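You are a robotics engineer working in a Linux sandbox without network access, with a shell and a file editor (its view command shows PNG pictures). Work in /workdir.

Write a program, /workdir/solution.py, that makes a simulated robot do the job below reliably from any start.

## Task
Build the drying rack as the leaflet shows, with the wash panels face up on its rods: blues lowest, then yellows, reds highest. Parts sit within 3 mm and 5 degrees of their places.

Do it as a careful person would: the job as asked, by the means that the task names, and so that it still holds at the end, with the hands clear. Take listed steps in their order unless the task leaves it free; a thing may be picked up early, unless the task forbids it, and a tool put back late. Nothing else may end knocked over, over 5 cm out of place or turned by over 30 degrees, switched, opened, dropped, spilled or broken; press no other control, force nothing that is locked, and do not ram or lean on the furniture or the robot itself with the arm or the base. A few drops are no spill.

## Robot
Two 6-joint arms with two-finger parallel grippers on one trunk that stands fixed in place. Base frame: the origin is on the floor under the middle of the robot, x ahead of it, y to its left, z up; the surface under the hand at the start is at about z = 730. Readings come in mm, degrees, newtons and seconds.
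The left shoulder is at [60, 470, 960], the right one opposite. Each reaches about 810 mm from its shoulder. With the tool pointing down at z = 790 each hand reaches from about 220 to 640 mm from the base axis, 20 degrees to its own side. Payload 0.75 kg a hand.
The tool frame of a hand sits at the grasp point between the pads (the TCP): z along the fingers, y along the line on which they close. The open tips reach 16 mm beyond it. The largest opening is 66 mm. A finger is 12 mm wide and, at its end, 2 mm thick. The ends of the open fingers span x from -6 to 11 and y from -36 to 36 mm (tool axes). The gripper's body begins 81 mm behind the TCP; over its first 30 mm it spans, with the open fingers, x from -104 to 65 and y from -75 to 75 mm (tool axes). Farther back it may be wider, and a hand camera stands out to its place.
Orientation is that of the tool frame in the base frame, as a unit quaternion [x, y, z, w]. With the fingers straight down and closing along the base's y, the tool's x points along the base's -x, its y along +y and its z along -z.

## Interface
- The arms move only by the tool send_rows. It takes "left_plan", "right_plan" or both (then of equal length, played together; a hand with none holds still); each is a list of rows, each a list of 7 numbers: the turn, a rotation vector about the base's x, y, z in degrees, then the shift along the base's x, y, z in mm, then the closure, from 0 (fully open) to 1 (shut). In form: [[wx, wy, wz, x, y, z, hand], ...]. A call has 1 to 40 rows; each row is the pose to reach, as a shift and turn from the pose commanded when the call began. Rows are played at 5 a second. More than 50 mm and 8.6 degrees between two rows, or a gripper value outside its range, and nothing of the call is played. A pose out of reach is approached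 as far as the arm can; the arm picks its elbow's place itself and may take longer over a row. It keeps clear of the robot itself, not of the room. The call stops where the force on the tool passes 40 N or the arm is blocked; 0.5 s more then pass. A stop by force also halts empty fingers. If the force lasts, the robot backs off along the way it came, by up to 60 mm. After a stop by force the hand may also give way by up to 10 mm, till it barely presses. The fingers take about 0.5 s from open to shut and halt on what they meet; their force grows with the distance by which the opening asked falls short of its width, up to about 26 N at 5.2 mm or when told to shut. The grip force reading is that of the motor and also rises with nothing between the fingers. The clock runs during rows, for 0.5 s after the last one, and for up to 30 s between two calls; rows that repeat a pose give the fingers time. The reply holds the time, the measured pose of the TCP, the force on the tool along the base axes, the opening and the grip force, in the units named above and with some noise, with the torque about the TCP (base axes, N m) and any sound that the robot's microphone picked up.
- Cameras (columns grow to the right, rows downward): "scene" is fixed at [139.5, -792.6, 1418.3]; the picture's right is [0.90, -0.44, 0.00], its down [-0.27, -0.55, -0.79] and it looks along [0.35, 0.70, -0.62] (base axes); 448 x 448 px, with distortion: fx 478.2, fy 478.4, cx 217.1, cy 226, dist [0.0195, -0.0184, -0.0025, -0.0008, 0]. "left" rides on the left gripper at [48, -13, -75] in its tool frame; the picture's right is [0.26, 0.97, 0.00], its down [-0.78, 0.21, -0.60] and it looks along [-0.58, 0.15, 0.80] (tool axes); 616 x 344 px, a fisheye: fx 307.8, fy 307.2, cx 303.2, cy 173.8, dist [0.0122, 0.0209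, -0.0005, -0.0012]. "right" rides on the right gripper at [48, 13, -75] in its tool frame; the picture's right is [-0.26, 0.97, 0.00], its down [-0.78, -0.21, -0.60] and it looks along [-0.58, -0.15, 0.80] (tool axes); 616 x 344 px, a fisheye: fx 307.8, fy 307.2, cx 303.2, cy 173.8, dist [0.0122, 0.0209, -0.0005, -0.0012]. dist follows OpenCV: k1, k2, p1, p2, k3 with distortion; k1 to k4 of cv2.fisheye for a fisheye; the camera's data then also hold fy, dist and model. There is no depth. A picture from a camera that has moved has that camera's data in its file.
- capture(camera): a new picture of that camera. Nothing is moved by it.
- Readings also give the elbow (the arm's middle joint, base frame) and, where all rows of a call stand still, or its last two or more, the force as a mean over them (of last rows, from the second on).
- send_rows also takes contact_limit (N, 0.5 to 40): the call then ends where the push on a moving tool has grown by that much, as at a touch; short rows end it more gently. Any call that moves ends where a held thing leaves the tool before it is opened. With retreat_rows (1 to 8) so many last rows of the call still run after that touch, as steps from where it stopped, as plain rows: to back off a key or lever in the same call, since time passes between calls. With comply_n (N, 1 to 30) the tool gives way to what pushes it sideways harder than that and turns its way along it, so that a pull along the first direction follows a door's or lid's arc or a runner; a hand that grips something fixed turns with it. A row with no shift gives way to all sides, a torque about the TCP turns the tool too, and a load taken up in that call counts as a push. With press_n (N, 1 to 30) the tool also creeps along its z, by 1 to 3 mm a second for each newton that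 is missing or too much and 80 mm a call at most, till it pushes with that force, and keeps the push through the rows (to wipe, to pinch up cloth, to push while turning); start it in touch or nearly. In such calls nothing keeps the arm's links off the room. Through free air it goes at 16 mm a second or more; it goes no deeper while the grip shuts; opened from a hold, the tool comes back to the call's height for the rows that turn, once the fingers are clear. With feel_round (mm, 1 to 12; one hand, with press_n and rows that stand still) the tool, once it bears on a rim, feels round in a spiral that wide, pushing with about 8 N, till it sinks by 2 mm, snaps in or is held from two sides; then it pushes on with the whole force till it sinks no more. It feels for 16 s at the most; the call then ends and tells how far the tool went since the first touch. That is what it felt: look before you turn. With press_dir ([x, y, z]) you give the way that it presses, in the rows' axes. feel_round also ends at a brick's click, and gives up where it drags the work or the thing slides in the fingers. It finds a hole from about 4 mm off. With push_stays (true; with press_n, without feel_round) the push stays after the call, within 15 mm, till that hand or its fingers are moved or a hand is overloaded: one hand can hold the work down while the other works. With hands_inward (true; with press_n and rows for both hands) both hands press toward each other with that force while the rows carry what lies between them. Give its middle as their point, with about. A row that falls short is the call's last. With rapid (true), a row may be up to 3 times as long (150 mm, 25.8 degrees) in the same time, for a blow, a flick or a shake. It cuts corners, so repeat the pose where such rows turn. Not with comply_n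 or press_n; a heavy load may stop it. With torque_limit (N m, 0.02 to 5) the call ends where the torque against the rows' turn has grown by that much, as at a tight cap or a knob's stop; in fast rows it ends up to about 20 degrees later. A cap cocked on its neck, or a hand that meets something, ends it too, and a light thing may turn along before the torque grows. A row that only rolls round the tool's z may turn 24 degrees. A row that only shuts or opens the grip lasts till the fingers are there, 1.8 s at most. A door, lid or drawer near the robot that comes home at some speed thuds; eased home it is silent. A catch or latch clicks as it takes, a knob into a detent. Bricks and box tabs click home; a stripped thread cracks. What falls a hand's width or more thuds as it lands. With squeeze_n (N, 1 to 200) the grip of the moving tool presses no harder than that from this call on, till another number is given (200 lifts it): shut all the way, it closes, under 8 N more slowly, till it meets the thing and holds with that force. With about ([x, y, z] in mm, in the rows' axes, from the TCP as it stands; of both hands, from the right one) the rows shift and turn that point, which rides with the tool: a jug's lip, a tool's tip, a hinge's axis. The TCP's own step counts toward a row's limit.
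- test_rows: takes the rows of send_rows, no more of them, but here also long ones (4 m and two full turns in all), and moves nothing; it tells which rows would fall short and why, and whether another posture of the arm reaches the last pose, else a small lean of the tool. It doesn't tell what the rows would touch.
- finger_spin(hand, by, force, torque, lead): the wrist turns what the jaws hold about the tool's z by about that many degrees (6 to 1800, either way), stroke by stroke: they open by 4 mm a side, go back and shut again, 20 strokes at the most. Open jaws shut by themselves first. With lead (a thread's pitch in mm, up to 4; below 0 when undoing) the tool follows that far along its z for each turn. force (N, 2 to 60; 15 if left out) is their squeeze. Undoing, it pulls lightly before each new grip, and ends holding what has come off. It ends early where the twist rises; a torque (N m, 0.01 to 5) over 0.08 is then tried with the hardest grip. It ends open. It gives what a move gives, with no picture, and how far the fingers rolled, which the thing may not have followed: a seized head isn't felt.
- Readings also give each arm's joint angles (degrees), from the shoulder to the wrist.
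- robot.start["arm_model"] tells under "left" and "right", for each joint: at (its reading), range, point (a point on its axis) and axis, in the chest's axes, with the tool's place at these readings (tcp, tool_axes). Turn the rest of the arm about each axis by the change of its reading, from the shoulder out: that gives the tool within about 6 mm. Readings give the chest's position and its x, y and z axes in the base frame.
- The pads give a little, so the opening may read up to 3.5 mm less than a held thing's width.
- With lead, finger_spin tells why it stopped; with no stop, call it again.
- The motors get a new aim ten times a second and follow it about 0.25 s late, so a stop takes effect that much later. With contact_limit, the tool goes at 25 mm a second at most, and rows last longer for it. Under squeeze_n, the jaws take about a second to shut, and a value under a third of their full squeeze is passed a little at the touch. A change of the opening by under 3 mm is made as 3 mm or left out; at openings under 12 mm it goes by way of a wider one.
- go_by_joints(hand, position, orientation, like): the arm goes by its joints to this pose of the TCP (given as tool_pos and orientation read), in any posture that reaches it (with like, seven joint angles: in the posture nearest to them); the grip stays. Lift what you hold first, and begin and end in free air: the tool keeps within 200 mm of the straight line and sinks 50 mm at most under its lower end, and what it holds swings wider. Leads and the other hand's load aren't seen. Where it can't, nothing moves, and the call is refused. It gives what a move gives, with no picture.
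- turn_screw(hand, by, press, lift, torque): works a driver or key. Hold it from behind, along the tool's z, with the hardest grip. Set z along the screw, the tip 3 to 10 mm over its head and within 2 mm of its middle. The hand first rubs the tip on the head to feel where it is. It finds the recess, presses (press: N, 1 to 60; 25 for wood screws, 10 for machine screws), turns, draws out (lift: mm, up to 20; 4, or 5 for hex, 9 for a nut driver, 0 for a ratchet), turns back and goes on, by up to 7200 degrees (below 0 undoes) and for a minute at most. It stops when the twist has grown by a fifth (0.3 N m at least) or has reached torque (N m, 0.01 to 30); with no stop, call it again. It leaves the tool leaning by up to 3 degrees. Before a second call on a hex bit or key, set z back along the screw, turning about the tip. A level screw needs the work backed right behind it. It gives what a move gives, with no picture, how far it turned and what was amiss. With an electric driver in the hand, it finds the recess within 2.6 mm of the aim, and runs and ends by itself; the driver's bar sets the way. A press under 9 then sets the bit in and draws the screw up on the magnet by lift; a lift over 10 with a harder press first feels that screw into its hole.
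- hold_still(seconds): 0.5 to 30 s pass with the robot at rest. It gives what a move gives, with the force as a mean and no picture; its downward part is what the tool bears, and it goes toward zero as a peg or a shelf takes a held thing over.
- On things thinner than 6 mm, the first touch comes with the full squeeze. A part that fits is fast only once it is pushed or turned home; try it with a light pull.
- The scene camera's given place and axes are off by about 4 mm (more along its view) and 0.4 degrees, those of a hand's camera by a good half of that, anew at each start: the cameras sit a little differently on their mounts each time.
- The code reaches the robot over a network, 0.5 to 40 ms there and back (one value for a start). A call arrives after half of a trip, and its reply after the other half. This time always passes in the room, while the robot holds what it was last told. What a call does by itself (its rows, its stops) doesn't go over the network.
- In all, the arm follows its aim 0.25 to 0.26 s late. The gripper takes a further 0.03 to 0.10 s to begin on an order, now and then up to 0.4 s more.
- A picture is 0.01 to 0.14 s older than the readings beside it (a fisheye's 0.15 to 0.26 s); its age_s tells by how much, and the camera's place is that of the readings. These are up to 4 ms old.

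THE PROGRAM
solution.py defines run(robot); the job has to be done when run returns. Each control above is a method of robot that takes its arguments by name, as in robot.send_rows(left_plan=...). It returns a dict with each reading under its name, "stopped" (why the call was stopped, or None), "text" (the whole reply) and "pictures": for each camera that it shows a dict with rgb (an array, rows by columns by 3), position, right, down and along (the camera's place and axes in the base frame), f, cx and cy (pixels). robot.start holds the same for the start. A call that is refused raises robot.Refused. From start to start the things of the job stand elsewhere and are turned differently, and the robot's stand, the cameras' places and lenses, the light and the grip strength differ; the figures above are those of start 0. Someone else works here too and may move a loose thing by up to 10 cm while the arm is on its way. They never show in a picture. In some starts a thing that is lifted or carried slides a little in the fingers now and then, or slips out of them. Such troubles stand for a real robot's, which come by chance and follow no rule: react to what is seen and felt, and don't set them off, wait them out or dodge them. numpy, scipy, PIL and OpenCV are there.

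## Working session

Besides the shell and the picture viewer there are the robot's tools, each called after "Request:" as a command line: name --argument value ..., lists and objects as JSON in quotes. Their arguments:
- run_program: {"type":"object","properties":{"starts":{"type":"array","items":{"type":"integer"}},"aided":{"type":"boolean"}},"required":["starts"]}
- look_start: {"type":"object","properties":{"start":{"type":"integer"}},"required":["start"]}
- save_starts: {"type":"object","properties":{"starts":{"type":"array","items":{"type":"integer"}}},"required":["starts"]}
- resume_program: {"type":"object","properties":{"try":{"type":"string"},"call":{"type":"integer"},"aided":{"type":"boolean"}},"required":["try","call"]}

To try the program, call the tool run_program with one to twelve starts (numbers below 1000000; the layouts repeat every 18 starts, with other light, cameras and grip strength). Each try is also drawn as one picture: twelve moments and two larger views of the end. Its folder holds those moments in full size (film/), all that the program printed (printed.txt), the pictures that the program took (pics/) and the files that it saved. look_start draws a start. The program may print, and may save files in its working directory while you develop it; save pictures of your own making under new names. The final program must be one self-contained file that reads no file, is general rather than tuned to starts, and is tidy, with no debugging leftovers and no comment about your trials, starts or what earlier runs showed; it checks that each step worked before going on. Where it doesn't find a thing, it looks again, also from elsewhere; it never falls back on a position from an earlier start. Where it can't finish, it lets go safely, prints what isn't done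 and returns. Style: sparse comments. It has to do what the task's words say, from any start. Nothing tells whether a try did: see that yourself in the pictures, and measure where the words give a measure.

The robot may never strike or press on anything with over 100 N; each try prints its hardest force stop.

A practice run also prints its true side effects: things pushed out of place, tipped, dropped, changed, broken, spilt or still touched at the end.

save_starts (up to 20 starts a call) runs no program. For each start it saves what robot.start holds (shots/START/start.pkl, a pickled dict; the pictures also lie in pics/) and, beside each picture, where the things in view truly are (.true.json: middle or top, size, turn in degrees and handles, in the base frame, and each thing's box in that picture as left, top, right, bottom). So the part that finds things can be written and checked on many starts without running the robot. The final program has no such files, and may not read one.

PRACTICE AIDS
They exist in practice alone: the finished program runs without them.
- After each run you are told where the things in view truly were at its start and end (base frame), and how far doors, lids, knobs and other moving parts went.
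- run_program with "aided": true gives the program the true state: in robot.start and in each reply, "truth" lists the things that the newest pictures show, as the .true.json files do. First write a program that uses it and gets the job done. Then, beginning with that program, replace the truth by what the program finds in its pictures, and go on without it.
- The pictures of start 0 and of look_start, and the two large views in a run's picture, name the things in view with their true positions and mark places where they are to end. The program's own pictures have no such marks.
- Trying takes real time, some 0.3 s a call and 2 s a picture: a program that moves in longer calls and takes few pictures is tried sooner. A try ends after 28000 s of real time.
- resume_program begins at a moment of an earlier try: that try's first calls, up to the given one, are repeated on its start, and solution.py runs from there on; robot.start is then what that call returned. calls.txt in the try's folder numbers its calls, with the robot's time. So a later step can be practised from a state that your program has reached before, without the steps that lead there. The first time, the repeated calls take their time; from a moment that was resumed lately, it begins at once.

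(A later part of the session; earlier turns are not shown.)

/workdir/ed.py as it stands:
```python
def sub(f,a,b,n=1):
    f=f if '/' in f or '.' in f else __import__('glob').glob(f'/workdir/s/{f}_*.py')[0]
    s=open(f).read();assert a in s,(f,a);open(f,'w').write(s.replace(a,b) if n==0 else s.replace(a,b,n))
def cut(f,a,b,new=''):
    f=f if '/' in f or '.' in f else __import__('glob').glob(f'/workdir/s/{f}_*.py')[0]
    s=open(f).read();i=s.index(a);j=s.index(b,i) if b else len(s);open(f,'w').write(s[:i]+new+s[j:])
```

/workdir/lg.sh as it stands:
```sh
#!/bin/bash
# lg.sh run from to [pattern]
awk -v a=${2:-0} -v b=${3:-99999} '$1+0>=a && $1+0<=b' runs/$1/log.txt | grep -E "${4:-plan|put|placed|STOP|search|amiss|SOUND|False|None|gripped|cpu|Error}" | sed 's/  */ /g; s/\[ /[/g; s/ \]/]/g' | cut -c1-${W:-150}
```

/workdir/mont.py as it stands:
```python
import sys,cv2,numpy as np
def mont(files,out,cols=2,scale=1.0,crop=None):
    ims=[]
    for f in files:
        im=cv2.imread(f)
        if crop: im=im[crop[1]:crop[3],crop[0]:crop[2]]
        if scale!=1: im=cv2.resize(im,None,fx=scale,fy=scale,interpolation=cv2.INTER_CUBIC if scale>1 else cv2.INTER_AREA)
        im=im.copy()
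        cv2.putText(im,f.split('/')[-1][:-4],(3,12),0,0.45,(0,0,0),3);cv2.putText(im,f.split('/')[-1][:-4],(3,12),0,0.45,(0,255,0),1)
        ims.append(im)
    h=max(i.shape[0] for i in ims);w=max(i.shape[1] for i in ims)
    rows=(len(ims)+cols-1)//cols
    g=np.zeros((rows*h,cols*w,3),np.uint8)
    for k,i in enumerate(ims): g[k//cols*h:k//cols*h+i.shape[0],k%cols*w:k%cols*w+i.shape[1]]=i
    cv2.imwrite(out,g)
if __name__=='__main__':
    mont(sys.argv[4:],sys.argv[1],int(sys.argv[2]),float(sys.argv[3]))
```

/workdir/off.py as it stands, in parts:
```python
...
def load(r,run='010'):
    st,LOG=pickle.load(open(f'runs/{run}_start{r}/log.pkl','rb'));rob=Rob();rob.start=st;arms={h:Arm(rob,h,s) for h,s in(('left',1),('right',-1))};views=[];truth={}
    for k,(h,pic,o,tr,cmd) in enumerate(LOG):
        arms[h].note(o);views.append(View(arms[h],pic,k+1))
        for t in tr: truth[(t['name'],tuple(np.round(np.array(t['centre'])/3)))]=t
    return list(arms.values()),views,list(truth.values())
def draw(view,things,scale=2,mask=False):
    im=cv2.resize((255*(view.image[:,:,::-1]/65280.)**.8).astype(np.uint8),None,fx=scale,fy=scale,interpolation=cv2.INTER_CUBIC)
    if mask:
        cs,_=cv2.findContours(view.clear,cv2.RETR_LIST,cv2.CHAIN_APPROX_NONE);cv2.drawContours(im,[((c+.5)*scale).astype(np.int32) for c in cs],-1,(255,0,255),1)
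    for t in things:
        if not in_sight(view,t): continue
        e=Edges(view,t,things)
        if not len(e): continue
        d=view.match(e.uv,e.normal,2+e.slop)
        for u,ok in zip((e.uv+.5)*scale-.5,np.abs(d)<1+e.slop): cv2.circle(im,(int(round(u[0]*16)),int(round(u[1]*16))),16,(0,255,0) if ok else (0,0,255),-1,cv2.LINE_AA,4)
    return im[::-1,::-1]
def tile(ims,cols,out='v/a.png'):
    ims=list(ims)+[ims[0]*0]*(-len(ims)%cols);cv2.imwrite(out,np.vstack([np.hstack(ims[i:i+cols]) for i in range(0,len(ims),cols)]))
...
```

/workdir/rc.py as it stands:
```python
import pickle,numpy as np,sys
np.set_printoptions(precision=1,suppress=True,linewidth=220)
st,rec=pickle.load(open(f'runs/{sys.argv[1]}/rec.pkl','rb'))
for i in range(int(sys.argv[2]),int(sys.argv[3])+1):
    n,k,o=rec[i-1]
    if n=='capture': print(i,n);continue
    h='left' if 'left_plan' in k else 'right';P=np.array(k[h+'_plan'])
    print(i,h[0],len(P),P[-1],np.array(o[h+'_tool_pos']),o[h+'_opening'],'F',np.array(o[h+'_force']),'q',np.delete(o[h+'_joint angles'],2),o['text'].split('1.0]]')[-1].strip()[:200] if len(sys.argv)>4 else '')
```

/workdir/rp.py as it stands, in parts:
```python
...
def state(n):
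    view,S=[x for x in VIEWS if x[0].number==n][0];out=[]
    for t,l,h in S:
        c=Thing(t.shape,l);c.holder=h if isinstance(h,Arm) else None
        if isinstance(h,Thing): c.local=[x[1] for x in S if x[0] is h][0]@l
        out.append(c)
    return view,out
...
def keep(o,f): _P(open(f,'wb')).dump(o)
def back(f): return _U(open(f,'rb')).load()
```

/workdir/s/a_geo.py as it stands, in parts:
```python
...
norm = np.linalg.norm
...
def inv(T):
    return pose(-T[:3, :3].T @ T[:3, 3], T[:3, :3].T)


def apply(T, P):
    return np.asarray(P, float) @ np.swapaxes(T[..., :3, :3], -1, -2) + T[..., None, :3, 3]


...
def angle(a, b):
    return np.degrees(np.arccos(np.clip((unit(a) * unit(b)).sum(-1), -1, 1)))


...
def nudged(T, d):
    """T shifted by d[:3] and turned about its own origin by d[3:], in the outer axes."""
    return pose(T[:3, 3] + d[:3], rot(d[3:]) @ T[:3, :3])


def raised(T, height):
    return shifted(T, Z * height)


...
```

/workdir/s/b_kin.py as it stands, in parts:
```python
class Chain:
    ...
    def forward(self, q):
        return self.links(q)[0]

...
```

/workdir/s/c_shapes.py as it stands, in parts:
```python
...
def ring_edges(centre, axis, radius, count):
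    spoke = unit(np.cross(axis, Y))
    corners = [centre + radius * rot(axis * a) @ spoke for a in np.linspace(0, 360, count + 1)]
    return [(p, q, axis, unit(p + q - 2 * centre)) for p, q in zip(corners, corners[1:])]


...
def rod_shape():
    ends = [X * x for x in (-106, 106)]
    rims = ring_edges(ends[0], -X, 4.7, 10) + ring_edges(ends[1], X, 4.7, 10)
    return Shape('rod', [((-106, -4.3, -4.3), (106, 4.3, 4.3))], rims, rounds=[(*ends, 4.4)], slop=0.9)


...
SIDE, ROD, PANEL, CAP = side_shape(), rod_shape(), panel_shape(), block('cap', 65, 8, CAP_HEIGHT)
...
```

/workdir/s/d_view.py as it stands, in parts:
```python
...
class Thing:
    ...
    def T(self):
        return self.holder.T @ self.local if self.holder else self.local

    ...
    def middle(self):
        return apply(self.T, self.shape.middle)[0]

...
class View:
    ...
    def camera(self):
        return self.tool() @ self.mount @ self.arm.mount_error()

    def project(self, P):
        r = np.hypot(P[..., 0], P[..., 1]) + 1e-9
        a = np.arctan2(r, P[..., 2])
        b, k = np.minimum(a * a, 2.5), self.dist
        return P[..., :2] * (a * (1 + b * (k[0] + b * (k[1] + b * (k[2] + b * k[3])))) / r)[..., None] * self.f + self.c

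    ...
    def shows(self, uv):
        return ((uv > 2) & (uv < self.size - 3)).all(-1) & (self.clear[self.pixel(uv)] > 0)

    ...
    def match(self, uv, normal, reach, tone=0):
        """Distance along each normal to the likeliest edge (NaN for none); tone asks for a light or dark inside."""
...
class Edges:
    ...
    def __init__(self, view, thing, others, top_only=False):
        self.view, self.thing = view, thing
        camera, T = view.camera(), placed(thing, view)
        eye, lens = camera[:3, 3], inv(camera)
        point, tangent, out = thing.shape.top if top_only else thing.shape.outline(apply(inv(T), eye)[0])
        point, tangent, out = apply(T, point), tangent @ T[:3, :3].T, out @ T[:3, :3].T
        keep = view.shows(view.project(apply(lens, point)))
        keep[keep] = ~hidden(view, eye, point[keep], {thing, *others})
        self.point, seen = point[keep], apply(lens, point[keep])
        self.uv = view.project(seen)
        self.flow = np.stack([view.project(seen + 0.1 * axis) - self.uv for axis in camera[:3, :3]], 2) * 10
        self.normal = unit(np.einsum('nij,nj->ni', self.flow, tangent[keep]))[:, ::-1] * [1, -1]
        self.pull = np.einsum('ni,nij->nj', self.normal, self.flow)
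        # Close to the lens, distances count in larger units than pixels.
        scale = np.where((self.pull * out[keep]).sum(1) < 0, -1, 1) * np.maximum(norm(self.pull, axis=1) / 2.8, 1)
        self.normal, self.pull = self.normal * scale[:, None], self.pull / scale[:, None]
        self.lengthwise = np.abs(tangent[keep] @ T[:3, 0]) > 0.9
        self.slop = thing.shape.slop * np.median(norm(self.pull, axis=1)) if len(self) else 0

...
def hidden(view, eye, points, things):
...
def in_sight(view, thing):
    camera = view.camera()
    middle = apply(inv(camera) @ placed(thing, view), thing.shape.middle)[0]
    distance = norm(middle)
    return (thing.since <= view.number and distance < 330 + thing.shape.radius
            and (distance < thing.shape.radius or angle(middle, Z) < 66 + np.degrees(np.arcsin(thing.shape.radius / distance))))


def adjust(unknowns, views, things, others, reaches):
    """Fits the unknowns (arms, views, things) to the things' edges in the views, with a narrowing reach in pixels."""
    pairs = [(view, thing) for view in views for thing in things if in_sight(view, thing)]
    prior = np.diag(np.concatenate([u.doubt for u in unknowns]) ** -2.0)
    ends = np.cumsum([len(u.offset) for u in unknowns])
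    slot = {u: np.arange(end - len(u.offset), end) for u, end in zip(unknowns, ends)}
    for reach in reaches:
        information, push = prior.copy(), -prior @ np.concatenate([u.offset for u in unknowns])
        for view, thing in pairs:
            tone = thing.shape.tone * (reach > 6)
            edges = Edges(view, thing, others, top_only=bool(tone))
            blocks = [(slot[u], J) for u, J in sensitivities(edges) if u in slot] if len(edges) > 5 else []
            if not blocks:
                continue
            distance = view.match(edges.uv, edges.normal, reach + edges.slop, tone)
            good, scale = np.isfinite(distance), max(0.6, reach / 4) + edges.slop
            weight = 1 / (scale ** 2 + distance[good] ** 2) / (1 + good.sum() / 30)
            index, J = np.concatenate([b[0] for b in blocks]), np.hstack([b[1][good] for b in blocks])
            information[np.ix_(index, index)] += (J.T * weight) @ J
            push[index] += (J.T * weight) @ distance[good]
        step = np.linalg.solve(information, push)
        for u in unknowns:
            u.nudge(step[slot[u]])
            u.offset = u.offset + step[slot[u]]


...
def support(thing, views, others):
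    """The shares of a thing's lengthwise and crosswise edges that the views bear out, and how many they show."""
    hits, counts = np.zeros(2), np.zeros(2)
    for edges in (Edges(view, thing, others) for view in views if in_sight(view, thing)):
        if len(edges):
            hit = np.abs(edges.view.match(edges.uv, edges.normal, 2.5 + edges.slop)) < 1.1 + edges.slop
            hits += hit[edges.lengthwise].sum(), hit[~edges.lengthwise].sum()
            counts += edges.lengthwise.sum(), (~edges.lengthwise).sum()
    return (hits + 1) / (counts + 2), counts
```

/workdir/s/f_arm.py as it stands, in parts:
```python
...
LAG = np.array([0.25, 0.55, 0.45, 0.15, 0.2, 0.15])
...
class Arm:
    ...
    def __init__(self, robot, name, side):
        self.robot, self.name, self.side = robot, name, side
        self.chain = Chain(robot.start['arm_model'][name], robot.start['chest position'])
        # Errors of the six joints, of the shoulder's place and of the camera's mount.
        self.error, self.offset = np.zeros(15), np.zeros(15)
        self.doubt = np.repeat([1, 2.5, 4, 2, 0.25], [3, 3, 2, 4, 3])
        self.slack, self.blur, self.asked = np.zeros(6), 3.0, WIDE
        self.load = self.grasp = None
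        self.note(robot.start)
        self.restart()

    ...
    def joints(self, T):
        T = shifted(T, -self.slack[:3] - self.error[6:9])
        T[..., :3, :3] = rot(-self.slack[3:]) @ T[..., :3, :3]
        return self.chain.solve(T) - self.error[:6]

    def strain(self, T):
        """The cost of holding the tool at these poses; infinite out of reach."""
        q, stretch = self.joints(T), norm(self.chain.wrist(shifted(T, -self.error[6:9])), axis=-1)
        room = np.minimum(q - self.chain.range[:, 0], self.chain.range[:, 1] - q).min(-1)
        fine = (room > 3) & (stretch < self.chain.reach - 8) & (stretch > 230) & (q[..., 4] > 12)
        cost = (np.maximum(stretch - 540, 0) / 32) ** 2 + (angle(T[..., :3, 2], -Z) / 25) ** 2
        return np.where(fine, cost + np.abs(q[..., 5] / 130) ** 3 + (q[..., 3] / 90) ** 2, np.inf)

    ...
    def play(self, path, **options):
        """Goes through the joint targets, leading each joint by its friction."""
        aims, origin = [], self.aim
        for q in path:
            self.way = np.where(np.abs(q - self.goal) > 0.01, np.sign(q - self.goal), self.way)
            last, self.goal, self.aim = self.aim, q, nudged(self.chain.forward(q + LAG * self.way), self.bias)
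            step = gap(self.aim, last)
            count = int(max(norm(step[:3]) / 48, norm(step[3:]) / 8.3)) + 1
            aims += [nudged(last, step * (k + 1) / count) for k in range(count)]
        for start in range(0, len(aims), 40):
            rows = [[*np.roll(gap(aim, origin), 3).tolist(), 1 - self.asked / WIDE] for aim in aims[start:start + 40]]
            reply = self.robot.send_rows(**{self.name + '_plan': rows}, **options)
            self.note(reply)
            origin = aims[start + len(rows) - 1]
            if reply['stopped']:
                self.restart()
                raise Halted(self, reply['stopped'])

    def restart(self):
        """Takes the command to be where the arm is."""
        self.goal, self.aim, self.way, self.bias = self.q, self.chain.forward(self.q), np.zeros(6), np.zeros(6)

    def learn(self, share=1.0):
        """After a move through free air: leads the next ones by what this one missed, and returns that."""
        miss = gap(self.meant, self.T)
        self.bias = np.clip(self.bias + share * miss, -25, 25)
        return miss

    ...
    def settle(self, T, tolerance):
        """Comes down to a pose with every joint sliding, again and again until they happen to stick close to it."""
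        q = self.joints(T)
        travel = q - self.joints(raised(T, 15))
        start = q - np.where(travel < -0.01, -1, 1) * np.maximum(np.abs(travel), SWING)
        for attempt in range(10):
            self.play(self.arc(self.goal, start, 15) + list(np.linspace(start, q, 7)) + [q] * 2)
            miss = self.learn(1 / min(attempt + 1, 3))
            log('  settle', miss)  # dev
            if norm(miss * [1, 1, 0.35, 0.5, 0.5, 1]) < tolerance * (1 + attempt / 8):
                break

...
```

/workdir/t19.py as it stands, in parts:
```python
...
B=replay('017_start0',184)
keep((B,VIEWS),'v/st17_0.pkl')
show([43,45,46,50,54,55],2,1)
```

View /workdir/v/a.png

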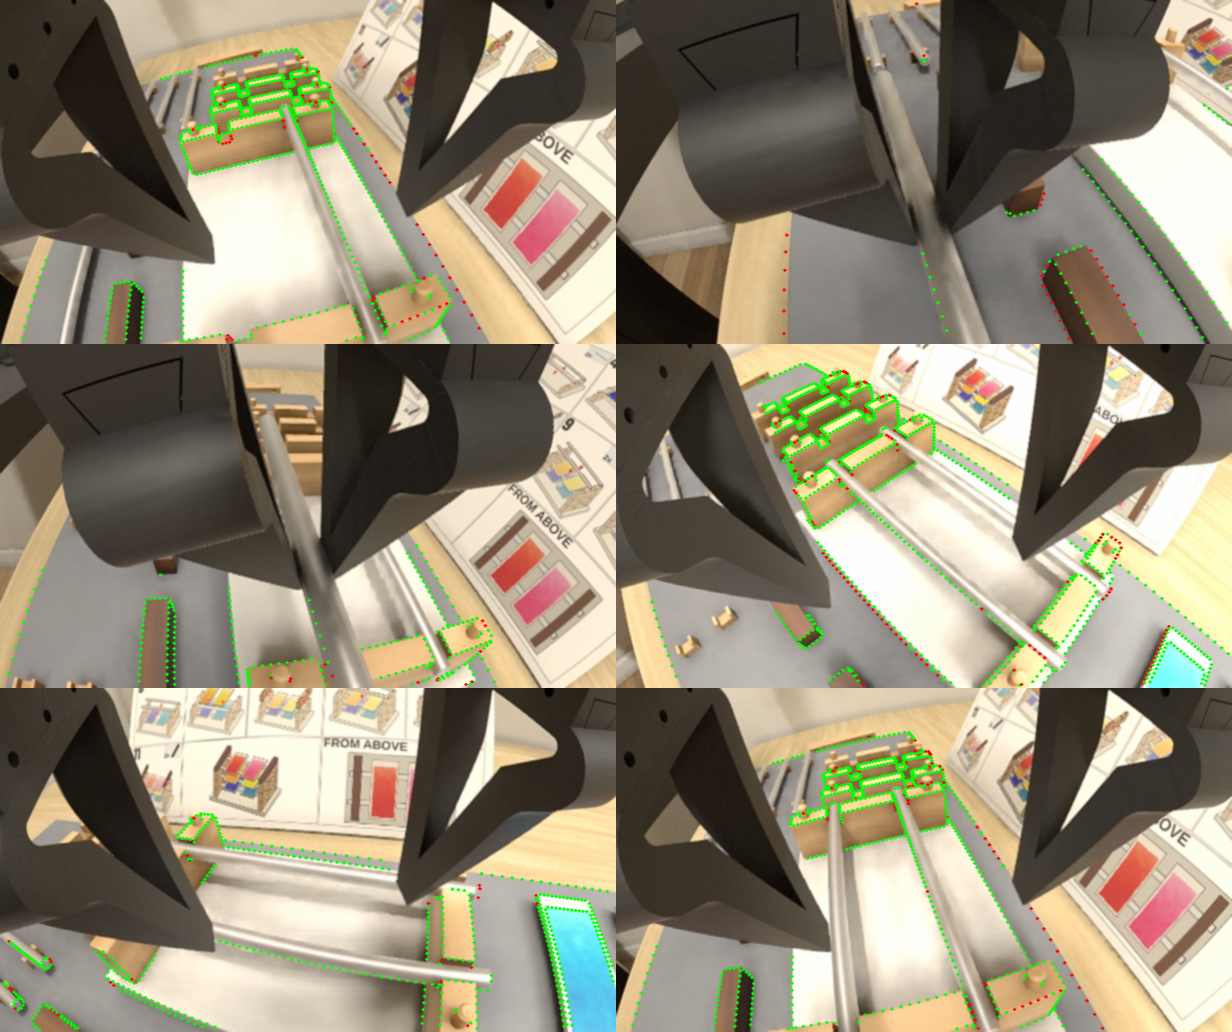

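```bash
cd /workdir; export OMP_NUM_THREADS=1; cat > t20.py <<'E'
exec(open('rp.py').read())
B,VIEWS=back('v/st17_0.pkl')
ims=[]
for n in range(25,56):
    try: v,S=state(n)
    except IndexError: continue
    for t in S:
        if t.shape is ROD and in_sight(v,t) and not t.holder:
            for e in (-106,106):
                P=apply(t.T,[e,0,0]);cam=v.camera();s=apply(inv(cam),P);uv=v.project(s)
                ang=angle(P[0]-cam[:3,3],t.T[:3,0])
                if v.shows(uv)[0] and norm(s)<230 and 45<ang<135 and (uv>14).all() and (uv<v.size-14).all() and not hidden(v,cam[:3,3],P,[o for o in S if o is not t])[0]:
                    im=(v.image[:,:,::-1]/256).astype(np.uint8);k=6
                    c=cv2.getRectSubPix(im,(35,35),tuple(map(float,uv[0])));c=cv2.resize(c,None,fx=k,fy=k,interpolation=cv2.INTER_CUBIC)
                    a=np.radians(np.arange(0,360,20));R=apply(t.T,np.c_[a*0+e,5*np.cos(a),5*np.sin(a)])
                    for u in (v.project(apply(inv(cam),R))-uv[0]+17.5)*k-.5: cv2.circle(c,tuple(map(int,u)),1,(0,0,255),-1)
                    cv2.putText(c,'%d %d,%d'%(n,*t.middle[:2]),(2,12),0,.45,(0,160,0),1);ims.append(c)
print(len(ims));tile(ims[:24],6)
E
python t20.py
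```

```text
13
```

View /workdir/v/a.png

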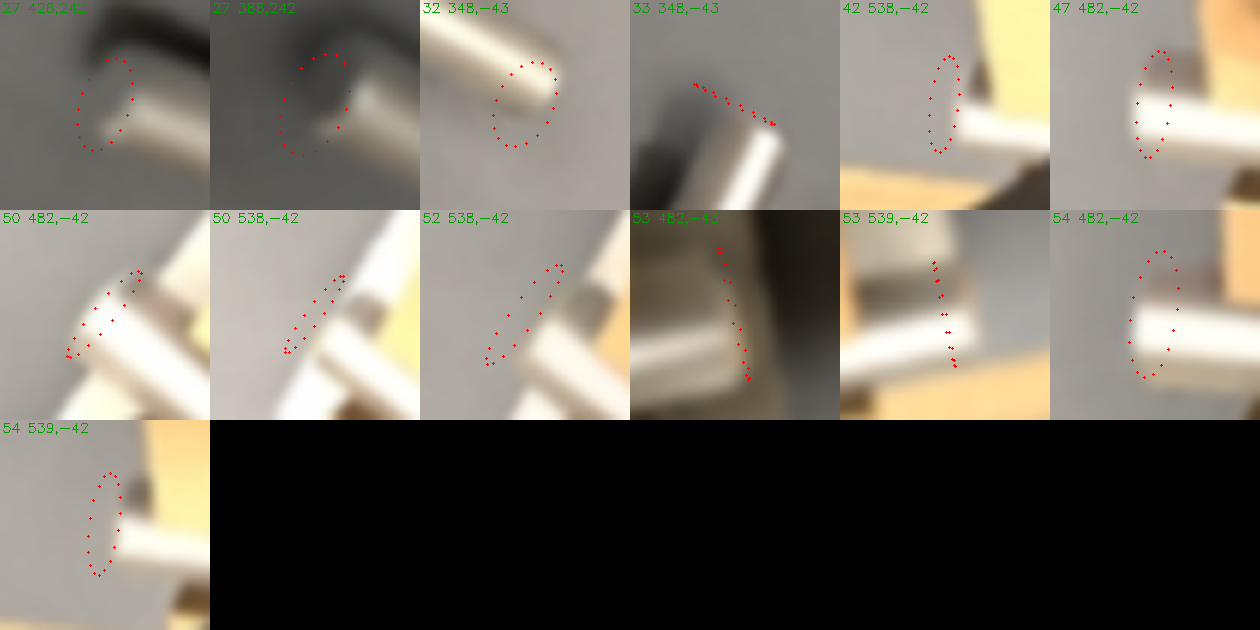

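```bash
cd /workdir; export OMP_NUM_THREADS=1; tail -32 runs/017_start19/log.txt | sed 's/  */ /g' | cut -c1-170; ls runs/017_start19/pics/*.png | tail -5; python mont.py v/a.png 2 1 $(ls runs/017_start19/pics/*.png | tail -4)
```

```text
187 gripped 51.4 [-0.4 0.4 1. -0.2 0.2 0.1]
189 look 51 right [-0.5 0. 0.2 -0.1 -0. 0. ] [-1. 0.7 -0.4] m70/30 p68/90 p75/104 p50/148 p73/121 c87/71
189 in hand [64.4 98.2] [88. 54.] [16.4 0. 6.9 0.1 18.1 -0.3]
191 look 52 right [-0.6 -0.3 -0. 0. 0.1 -0.1] [ 2.6 -2.9 -0.4] b54/106 p68/163 p59/141 p68/44 s83/169 s81/55 s85/134 s82/82 s76/120 c96/53 c64/120 r93/26 r89/26
191 in hand [98.9 98.2] [90. 54.] [ 1.1 -0. 3.2 0.1 2. -0.2]
193 settle [ 0.4 -0.7 -1.3 -0.2 0.3 0.3]
194 settle [ 1.3 -1.2 0.4 -0. 0.2 -0.2]
195 settle [-0.6 -0. 1. 0. -0.3 0.1]
196 put True [ 0.1 0.5 -0.8 -0. 0.2 -0.1]
201 look 53 right [-0.2 -0.2 0.1 -0. 0. -0.2] [-0.1 0.8 -0.1] m96/23 b80/77 p89/154 p68/188 s84/42 s90/80 s84/110 c95/36 r46/32 r49/76 r92/26
201 seen panel True [89.6 70. ] [133. 58.] [ 1.9 0.1 0.3 0.1 -0.1 0.1]
201 seen side True [95.2 94. ] [61. 48.] [-0.4 -0. -0.2 -0.1 -0. 0.2]
201 seen rod None [50. 37.5] [0. 6.] [ 0.2 -1.1 0. -0. -0. 0.4]
201 seen rod None [50. 80.] [0. 3.] [0. 0. 0. 0. 0. 0.]
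203 look 54 right [ 0.2 -0.4 0.3 0. 0.1 -0. ] [-0.2 0.4 0.1] m94/52 b65/99 p96/61 p90/148 s82/95 s82/69 s87/111 c87/57 r87/38
203 seen rod None [50. 71.4] [ 0. 19.] [-0. 1.4 0.1 0.1 0. 0.9]
203 seen rod True [93.1 93.3] [27. 13.] [-0.5 0.3 -0. 0. 0. 0.1]
205 look 55 right [-0.2 0. 0.1 -0. -0. -0.2] [ 0.2 -0.2 -0.1] m96/31 b73/91 p75/201 p78/168 p66/84 s82/25 s88/72 s91/108 c81/55 r46/26 r34/49 r74/31
205 seen rod True [50. 82.8] [ 0. 27.] [0.1 2.1 0.1 0.2 0. 1.1]
205 placed [ 1.9 0.1 0.3 0.1 -0.1 0.1]
205 plan None 24.0 right from [608.1 -13.7 796. ] grasp [-53.5 0. 10.9 0. -42. 0. ] 66.0
207 look 56 right [-0.2 -0.3 -0.1 0.1 0.1 -0.1] [ 0.3 -0.8 0.1] m96/33 b80/26 p89/178 p50/150 p54/111 s92/91 s84/84 s87/74 s84/147 s82/74
207 seen panel True [63.6 51.1] [105. 45.] [ 0.6 -0.3 0.3 -0. 0.1 -0.1]
209 settle [ 1.3 -1. 0.2 -0. 0.2 -0. ]
210 settle [ 0.3 0.8 0.8 0.1 -0.3 0.2]
211 down [-0.9 -1.6 -2.2 -0.3 0.4 -0.2]
213 settle [ 1.1 0.3 -0.7 -0.1 -0. 0.1]
214 down [-0.4 -1.3 -0.7 0.1 0.2 -0.4]
215 gripped 51.4 [-0.4 -2.1 -0.1 -0. 0.2 -0.3]
217 look 57 right [-0.2 -0.3 -0.6 0. -0.1 -0.1] [-0.2 0.2 -0.1] m78/21 b57/63 p73/53 p32/148 p59/84 s87/108 s86/54 s87/99 s73/105 s72/22
217 in hand [69.6 96.9] [67. 30.] [15.8 -0. 6.7 -0.2 17.8 0. ]
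223 cpu 62.7
runs/017_start19/pics/236_right.png
runs/017_start19/pics/238_right.png
runs/017_start19/pics/241_right.png
runs/017_start19/pics/243_right.png
runs/017_start19/pics/253_right.png
```

View /workdir/v/a.png

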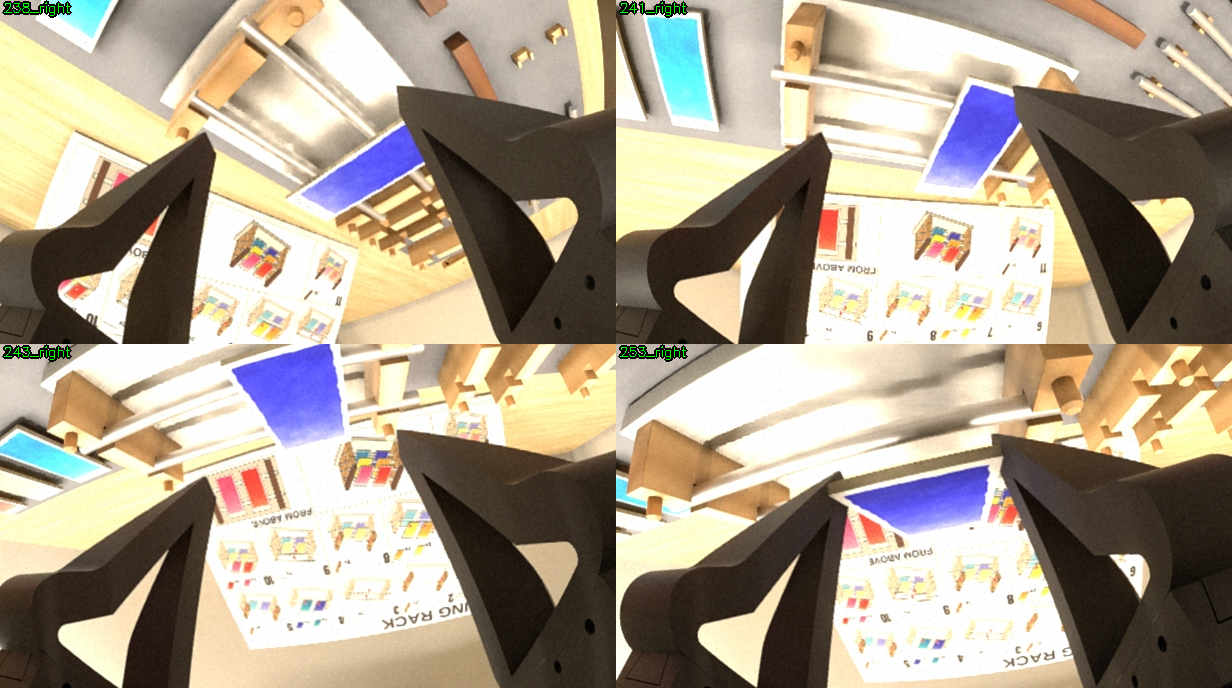

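```bash
cd /workdir; export OMP_NUM_THREADS=1; python rc.py 017_start0 186 200 | cut -c1-200; sed -n '/^186 /,/^201 /p' runs/017_start0/log.txt | cut -c1-100; grep -h " down " runs/017_start19/log.txt runs/016*/log.txt | cut -c1-60
```

```text
186 r 6 [ -0.6   2.4  -0.6  11.3  -3.7 -39.3   0. ] [ 352.1 -330.4  798.2] 65.7 F [-0.6 -0.2  0.9] q [ 33.7  10.4 140.2 -50.6  17.3  77.9] 
187 r 11 [  0.3   0.1   0.1  -1.3   1.9 -14.8   0. ] [ 351.8 -330.9  781.8] 65.7 F [2.1 0.4 1.2] q [ 33.6  13.9 140.6 -61.6  15.   89.7] 
188 r 12 [-0.   0.   0.   0.5 -0.1  0.   0. ] [ 353.3 -332.2  781.8] 65.7 F [ 0.4 -0.7  0.7] q [ 33.   13.9 140.3 -59.2  14.9  87. ] 
189 r 12 [-0.2 -0.1  0.1 -0.6  0.6  0.   0. ] [ 350.8 -330.2  781.3] 65.7 F [0.5 0.2 0.8] q [ 33.5  13.9 140.7 -61.3  14.6  89.4] 
190 r 12 [-0.1 -0.  -0.   0.5 -0.3  0.   0. ] [ 352.9 -331.2  781.8] 65.7 F [ 0.1 -0.1  1.3] q [ 33.7  13.9 140.4 -61.9  15.4  89.8] 
191 r 4 [  0.7  -0.8  -0.    6.    4.5 -11.8   0. ] [ 354.1 -327.9  767.3] 65.7 F [-1.4 -1.   1.2] q [ 33.6  17.3 140.  -72.   13.6 100.3] 
192 r 3 [ 0.1 -0.8 -0.2  2.5  0.1 20.9  0. ] [ 353.3 -328.4  782. ] 65.7 F [ 0.  -0.4 -1.3] q [ 33.7  14.  140.1 -60.1  14.9  88.2] 
193 r 12 [-0.7  1.6  0.1 -8.7 -4.5 -9.1  0. ] [ 353.1 -331.8  781.1] 65.7 F [1.  0.  1.1] q [ 33.3  14.1 140.4 -61.4  15.   89.3] 
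194 r 12 [ 0.1 -0.1  0.1 -0.9  0.8  0.   0. ] [ 351.3 -331.1  781.4] 65.7 F [ 0.3 -0.6  0.5] q [ 33.6  13.8 140.6 -60.7  15.1  88.7] 
195 r 4 [  0.7  -1.    0.1   6.7   4.5 -11.8   0. ] [ 353.8 -329.2  768.2] 65.7 F [-0.9 -0.8  1.8] q [ 33.7  17.1 140.2 -72.8  13.9 101.3] 
196 r 3 [ 0.1 -0.8 -0.2  2.5  0.1 20.9  0. ] [ 353.9 -329.5  782.9] 65.7 F [ 0.7 -0.3 -2.4] q [ 33.8  13.9 140.2 -61.2  15.4  89.9] 
197 r 12 [-0.7  1.6  0.1 -8.7 -4.5 -9.1  0. ] [ 352.7 -331.1  782. ] 65.7 F [ 0.8 -0.1  1.8] q [ 33.6  13.9 140.5 -61.6  15.1  89.5] 
198 r 12 [-0.   0.2 -0.1 -0.4  0.2  0.   0. ] [ 351.8 -330.5  782.3] 65.7 F [-0.3  0.3  0.6] q [ 33.6  13.8 140.3 -58.4  15.3  87.1] 
199 r 12 [-0.1 -0.2  0.3  0.2 -0.3  0.   0. ] [ 351.9 -330.2  782.1] 65.7 F [ 1.6 -1.1  0.9] q [ 33.8  13.8 140.5 -61.5  15.3  89.7] 
200 r 4 [  0.7  -0.8   0.1   6.3   4.2 -11.8   0. ] [ 353.1 -327.9  767.9] 65.7 F [-0.4 -0.6  1.9] q [ 33.9  17.1 140.3 -73.4  13.7 101.5] 
57   down [-0.7 -0.1 -0.5  0.4  0.2 -0.2]
80   down [-0.1 -0.3 -1.   0.  -0.  -0.1]
106   down [ 3.3  2.4  5.2  0.5 -0.7 -0.1]
109   down [ 0.2  0.4 -1.7  0.1  0.1 -0.1]
131   down [-0.2 -0.1 -0.9 -0.  -0.1  0. ]
155   down [ 0.7  0.7  1.3  0.2 -0.2 -0.1]
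186   down [ 0.5  0.2  0.6 -0.2 -0.2  0. ]
211   down [-0.9 -1.6 -2.2 -0.3  0.4 -0.2]
214   down [-0.4 -1.3 -0.7  0.1  0.2 -0.4]
56   down [ 0.1 -1.9  1.   0.  -0.4 -0.7]
60   down [ 1.3 -1.4  0.9 -0.  -0.4  0. ]
56   down [ 1.7 -1.   0.1 -0.1 -0.4  0.1]
57   down [ 0.6 -1.9  1.3 -0.3 -0.  -0.2]
60   down [-0.2 -1.6  0.9  0.1  0.1  0.1]
```

```bash
cd /workdir; export OMP_NUM_THREADS=1; W=170 ./lg.sh 017_start0 296 486 'plan|put|placed|STOP|amiss|seen p|gripped|down|in hand|search|found' | head -70
```

```text
296 plan the left ultramarine panel, 52 mm up 14.8 right from [370.1 -327.6 753.5] grasp [-48.1 0. 11.9 0. -12. 0.] 66.0
298 seen panel True [96.4 76.9] [108. 63.] [0.1 0. -0. -0. 0.1 0.1]
303 down [0.1 -0.4 -3.8 0.1 0.1 -0.5]
308 down [-0.9 -0.3 -4. -0. -0. -0.2]
313 down [-0.5 -0.5 -3.6 0.1 -0. -0.4]
317 plan the left ultramarine panel, 52 mm up 14.9 right from [370.2 -327.6 753.5] grasp [-3. 0. 17. 0. -22. 0.] 66.0
319 seen panel True [96. 96.2] [73. 24.] [0. 0. -0. -0. -0. -0.1]
322 down [0.5 -0.1 -3.7 -0. 0.1 -0.3]
325 down [1.2 0.4 -2.5 -0.2 -0.1 0.2]
328 down [0.5 -0.6 -2.2 -0.1 0. -0.2]
329 gripped 51.2 [1.5 -0.5 -1.2 -0.2 -0.3 -0.]
331 in hand [87.2 96.2] [84. 24.] [-0.5 -0.4 -0.1 0.2 -0.3 0.3]
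333 in hand [79.8 73.1] [87. 24.] [-0.7 -0.1 0.6 0.1 0.5 0.3]
339 put True [0.6 0.4 2.2 0.1 -0.4 0.]
344 base amiss
351 seen panel False [73.3 31.2] [133. 62.] [0.9 0.6 0. -0.2 0.2 1.1]
354 seen panel False [85.6 28.1] [268. 126.] [0.2 0.7 0.8 0. 0.2 1.6]
356 base amiss
363 seen panel False [74.1 28.1] [133. 62.] [0.8 0.5 0. -0.2 0.2 1.1]
363 search panel [510.3 -7.1 795.9]
368 found panel [86. 66.5] 48.2 [507.3 -5.3 796.5] [0. -0. 1.7] True
368 placed [0. -0. -0. 0. 0. 0.]
368 plan the left ultramarine panel, 52 mm up 12.1 right from [507.3 -5.3 796.5] grasp [-2.8 0. 11.6 0. -32. 0.] 66.0
370 seen panel True [87.7 96.2] [63. 24.] [-0.2 -0. 0.2 -0. -0.1 0.1]
374 down [0.3 0.4 -0.3 -0. -0.2 0.]
375 gripped 51.2 [1.6 0.5 2.4 0.4 -0.1 -0.1]
377 in hand [81. 71.8] [77. 37.] [-0.4 -0.4 -0.9 0.2 0.3 0.1]
379 in hand [83.8 74.4] [78. 37.] [0.1 -0.2 0.3 -0. -0.2 -0.1]
386 put True [-0.2 -0.3 2.5 -0.2 -0.1 0.2]
391 seen panel True [90.4 65.6] [133. 59.] [1. -0.6 0.2 0.1 -0.1 0.]
393 placed [1. -0.6 0.2 0.1 -0.1 0.]
393 plan the right phthalo panel, 52 mm up 7.3 right from [521.7 -242.4 753.6] grasp [-13.1 0. 11.9 0. -12. 0.] 66.0
395 seen panel True [95.7 96.2] [90. 24.] [-0.1 -0. 0. 0. 0. -0.1]
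398 down [1.5 1.1 1.2 0.3 -0.4 -0.1]
399 gripped 51.2 [1.4 0.8 1.2 0.4 -0.5 0.]
401 in hand [89. 91.8] [89. 47.] [-1.3 -0.3 0. -0.1 0. -0.4]
403 in hand [82.4 81.6] [89. 47.] [-0.1 -0.1 -0.3 -0.1 -0. 0.]
407 put False [-0.9 -0.9 0.8 -0.3 0.2 -0.]
412 seen panel True [96.4 95.5] [137. 64.] [-2.1 -0.2 -0. 0. 0.1 0.1]
412 placed [519.6 -242.6 753.6]
412 plan the right phthalo panel, 52 mm up 7.4 right from [519.6 -242.6 753.6] grasp [0.9 0. 11.9 0. -12. 0.] 66.0
414 seen panel True [94.7 96.2] [74. 24.] [-0.3 -0.1 0.1 -0. 0. -0.]
417 down [1.4 1.2 1.4 -0.1 -0.2 0.2]
418 gripped 51.2 [3.1 1.5 2.7 0.1 -0.6 0.5]
420 in hand [83.1 96.2] [81. 24.] [-0.9 -0.5 -0.7 -0.1 -0.2 -0.1]
422 in hand [75.3 92.3] [83. 24.] [-0.2 -0.2 0.1 -0. -0. 0.]
427 put True [0.1 -0.8 1.8 0.1 -0.2 0.2]
432 seen panel True [95. 59.1] [137. 64.] [-0.2 -0.5 0.4 0.1 -0. 0.2]
432 seen panel True [79.8 71.9] [117. 30.] [0.4 0.1 0.2 0.1 -0. 0.4]
434 base amiss
444 base amiss
452 placed [-0.2 -0.5 0.4 0.1 -0. 0.2]
452 plan the left side, 54 mm up 7.7 left from [529.4 218.3 760.] grasp [-14. 0. 35.1 0. -22. 0.] 38
458 down [0.2 -0.6 -0.7 0.1 -0.1 -0.2]
459 gripped 14.9 [0.5 -0.9 -0. -0.1 -0.3 -0.1]
461 in hand [75. 90.3] [42. 29.] [0.1 -0.1 -0.3 0.1 -0. 0.4]
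463 in hand [93.2 89.3] [42. 26.] [-0.8 -0.2 1. 0.3 -0.3 0.1]
469 put True [1.1 0.1 -0.4 -0.1 -0.3 -0.1]
474 seen panel True [94.7 92.1] [112. 61.] [-0.3 -0.4 0.2 -0.2 0. -0.2]
474 seen panel True [78.7 96.3] [120. 25.] [-0.1 -0.4 0.1 -0.1 -0. 0.]
479 placed [0.9 0.6 0. -0.1 -0.1 0.5]
479 plan the right side, 54 mm up 10.8 left from [529.6 170.3 760.] grasp [1.4 0. 35. 0. -12. 0.] 38
485 down [-0.3 -0.1 0.3 0.1 -0.1 -0.2]
486 gripped 14.9 [0.2 -0.5 1. 0.1 -0.2 -0.2]
```

```bash
cd /workdir; for r in 011_start0 015_start0 016_start0; do grep -n "SQUEEZE =" runs/$r/solution.py; grep -n "STOP" runs/$r/log.txt | cut -c1-200; done; grep -c gripped runs/017*/log.txt; grep STOP runs/017*/log.txt | head; grep STOP runs/015_start6/log.txt | cut -c1-200; python - <<'E'
import pickle
for r in ('015_start0','015_start6','011_start0'):
    st,rec=pickle.load(open(f'/workdir/runs/{r}/rec.pkl','rb'))
    for i,(n,k,o) in enumerate(rec):
        if o.get('stopped'):
            for j in range(i-4,i+1):
                n,k,o=rec[j]
                if n!='capture':
                    h='left' if 'left_plan' in k else 'right';print(r,j+1,len(k[h+'_plan']),[round(x,1) for x in k[h+'_plan'][-1]],{a:b for a,b in k.items() if 'plan' not in a},o['time_s'],o[h+'_opening'],o[h+'_grip_force'],o['stopped'])
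E
```

```text
979:SQUEEZE = {SIDE: 200, CAP: 200, ROD: 200, PANEL: 12}
114:133 STOPPED stopped in row 6 (left hand): the held thing left the tool; the commanded pose is now the measured one
984:SQUEEZE = {SIDE: 200, CAP: 200, ROD: 200, PANEL: 12}
37:58 STOPPED stopped in row 5 (left hand): the held thing left the tool; the commanded pose is now the measured one
987:SQUEEZE = {SIDE: 200, CAP: 200, ROD: 200, PANEL: 12}
71:79 STOPPED stopped in row 5 (left hand): it sank and bears again, or is held from two sides; the commanded pose is now the measured one
84:86 STOPPED stopped in row 5 (left hand): it sank and bears again, or is held from two sides; the commanded pose is now the measured one
runs/017_start0/log.txt:12
runs/017_start19/log.txt:7
runs/017_start7/log.txt:5
62 STOPPED stopped in row 20 (left hand): the held thing left the tool; the commanded pose is now the measured one
015_start0 54 6 [-0.2, -0.6, 0.5, 12.7, -1.4, -16.6, 0.4] {} 127.6 38.0 0.0 None
015_start0 55 11 [0.2, -0.2, 0.1, 1.2, 0.0, -16.6, 0.4] {} 130.3 38.0 0.1 None
015_start0 56 6 [0.2, -0.1, -0.2, -0.7, 1.5, -24.0, 0.4] {} 132.0 38.0 0.0 None
015_start0 57 5 [0.0, 0.0, 0.0, 0.0, 0.0, 0.0, 1.0] {'squeeze_n': 200} 133.7 14.9 25.8 None
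015_start0 58 5 [-0.5, -1.4, -0.9, 5.0, -7.6, 42.6, 1.0] {} 135.2 0.0 20.6 stopped in row 5 (left hand): the held thing left the tool; the commanded pose is now the measured one
015_start6 58 6 [0.1, -0.0, 0.1, -0.3, 0.0, -23.8, 0.4] {} 130.1 38.1 0.0 None
015_start6 59 5 [0.0, 0.0, 0.0, 0.0, 0.0, 0.0, 1.0] {'squeeze_n': 200} 131.8 15.0 33.3 None
015_start6 60 5 [-0.4, -1.6, -0.3, 7.8, -0.8, 43.8, 1.0] {} 133.3 15.0 33.1 None
015_start6 62 20 [1.6, 0.8, -0.5, -24.6, -314.4, -1.0, 1.0] {} 138.6 0.0 25.7 stopped in row 20 (left hand): the held thing left the tool; the commanded pose is now the measured one
011_start0 129 6 [-0.0, 0.0, 0.0, -0.6, 0.2, -23.7, 0.4] {} 255.9 38.0 0.1 None
011_start0 130 5 [0.0, 0.0, 0.0, 0.0, 0.0, 0.0, 1.0] {'squeeze_n': 200} 257.6 15.2 26.2 None
011_start0 131 5 [-0.8, -1.2, -0.1, 5.8, -3.6, 43.5, 1.0] {} 259.1 14.9 25.7 None
011_start0 133 26 [-2.4, 0.5, -92.5, -63.8, -298.8, 41.2, 1.0] {} 261.4 0.0 20.5 stopped in row 6 (left hand): the held thing left the tool; the commanded pose is now the measured one
```

```bash
cd /workdir; cat > e1.py <<'E'
from ed import *
# arm
sub('f',"q, nudged(self.chain.forward(q + LAG * self.way), self.bias)","q, self.chain.forward(q + LAG * self.way)")
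sub('f',"self.goal, self.aim, self.way, self.bias = self.q, self.chain.forward(self.q), np.zeros(6), np.zeros(6)","self.goal, self.aim, self.way = self.q, self.chain.forward(self.q), np.zeros(6)")
sub('f',"self.bias = np.clip(self.bias + share * miss, -25, 25)","self.aim = nudged(self.aim, -share * np.clip(miss, -20, 20))")
sub('f',"travel = q - self.joints(raised(T, 15))","travel = self.joints(raised(T, -15)) - q")
sub('f',"self.load = self.grasp = None","self.load = self.move = None")
sub('f',"        return np.where(fine, cost + np.abs(q[..., 5] / 130) ** 3 + (q[..., 3] / 90) ** 2, np.inf)",
"""        cost += (q[..., 3] / 90) ** 2 + (np.maximum(30 - q[..., 4], 0) / 14) ** 2 + np.abs(q[..., 5] / 130) ** 3
        return np.where(fine, cost, np.inf)""")
# edges
sub('c',"ring_edges(ends[0], -X, 4.7, 10) + ring_edges(ends[1], X, 4.7, 10)","ring_edges(ends[0], -X, 4.7, 24) + ring_edges(ends[1], X, 4.7, 24)")
sub('d',"        keep[keep] = ~hidden(view, eye, point[keep], {thing, *others})",
"""        blockers = {thing, *others} if thing.shape is SIDE else {*others} - {thing}
        keep[keep] = ~hidden(view, eye, point[keep], blockers)""")
sub('d',"        self.slop = thing.shape.slop * np.median(norm(self.pull, axis=1)) if len(self) else 0",
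"        self.slop = thing.shape.slop * norm(self.pull, axis=1) * self.lengthwise")
sub('d',"distance = view.match(edges.uv, edges.normal, reach + edges.slop, tone)","distance = view.match(edges.uv, edges.normal, reach + edges.slop.mean(), tone)")
sub('d',"""            good, scale = np.isfinite(distance), max(0.6, reach / 4) + edges.slop
            weight = 1 / (scale ** 2 + distance[good] ** 2) / (1 + good.sum() / 30)
""","""            good, scale = np.isfinite(distance), max(0.6, reach / 4) + edges.slop
            group = edges.lengthwise[good].astype(int)
            weight = 1 / (scale ** 2 + distance ** 2)[good] / (1 + np.bincount(group, minlength=2)[group] / 20)
""")
sub('d',"edges.normal, 2.5 + edges.slop)) < 1.1 + edges.slop","edges.normal, 2.5 + edges.slop.mean())) < 1.1 + edges.slop")
sub('off.py',"2+e.slop)","2+e.slop.mean())")
E
python e1.py; cat t8.py
```

```text
exec(open('off.py').read())
for r in map(int,sys.argv[1:]) if sys.argv[1:] else RUNS:
    t0=time.time();arms,views,truth=load(r);tb=Table(arms);L=[];log=lambda *a:L.append(a)
    tb.calibrate(views);tb.find_leaflet(views);d=tb.find_all(views,tb.area());tb.refine(views);tb.name_panels(views);tb.note_stands()
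    print(r,L[0][1],'leaflet',gap(inv(tb.base.T)@tb.fixtures[0].T,np.eye(4))[[0,1,5]],'%.0fs'%(time.time()-t0),len(tb.things),len(tb.stands),d)
    print('  ',' '.join('%s%s(%d/%d/%d)'%('*' if a[6] else '',a[1][0],*a[2],a[3]) for a in L if a[0]=='  found' and (not a[6] or a[2].min()<68 or a[3]<45)))
    print('  ',[(a[1][:4],int(a[2])) for a in L if a[0]=='panel'])
    pickle.dump(([a.error for a in arms],[(t.shape.name,t.local,t.colour) for t in tb.things+tb.fixtures]),open(f'v/full{r}.pkl','wb'))
```

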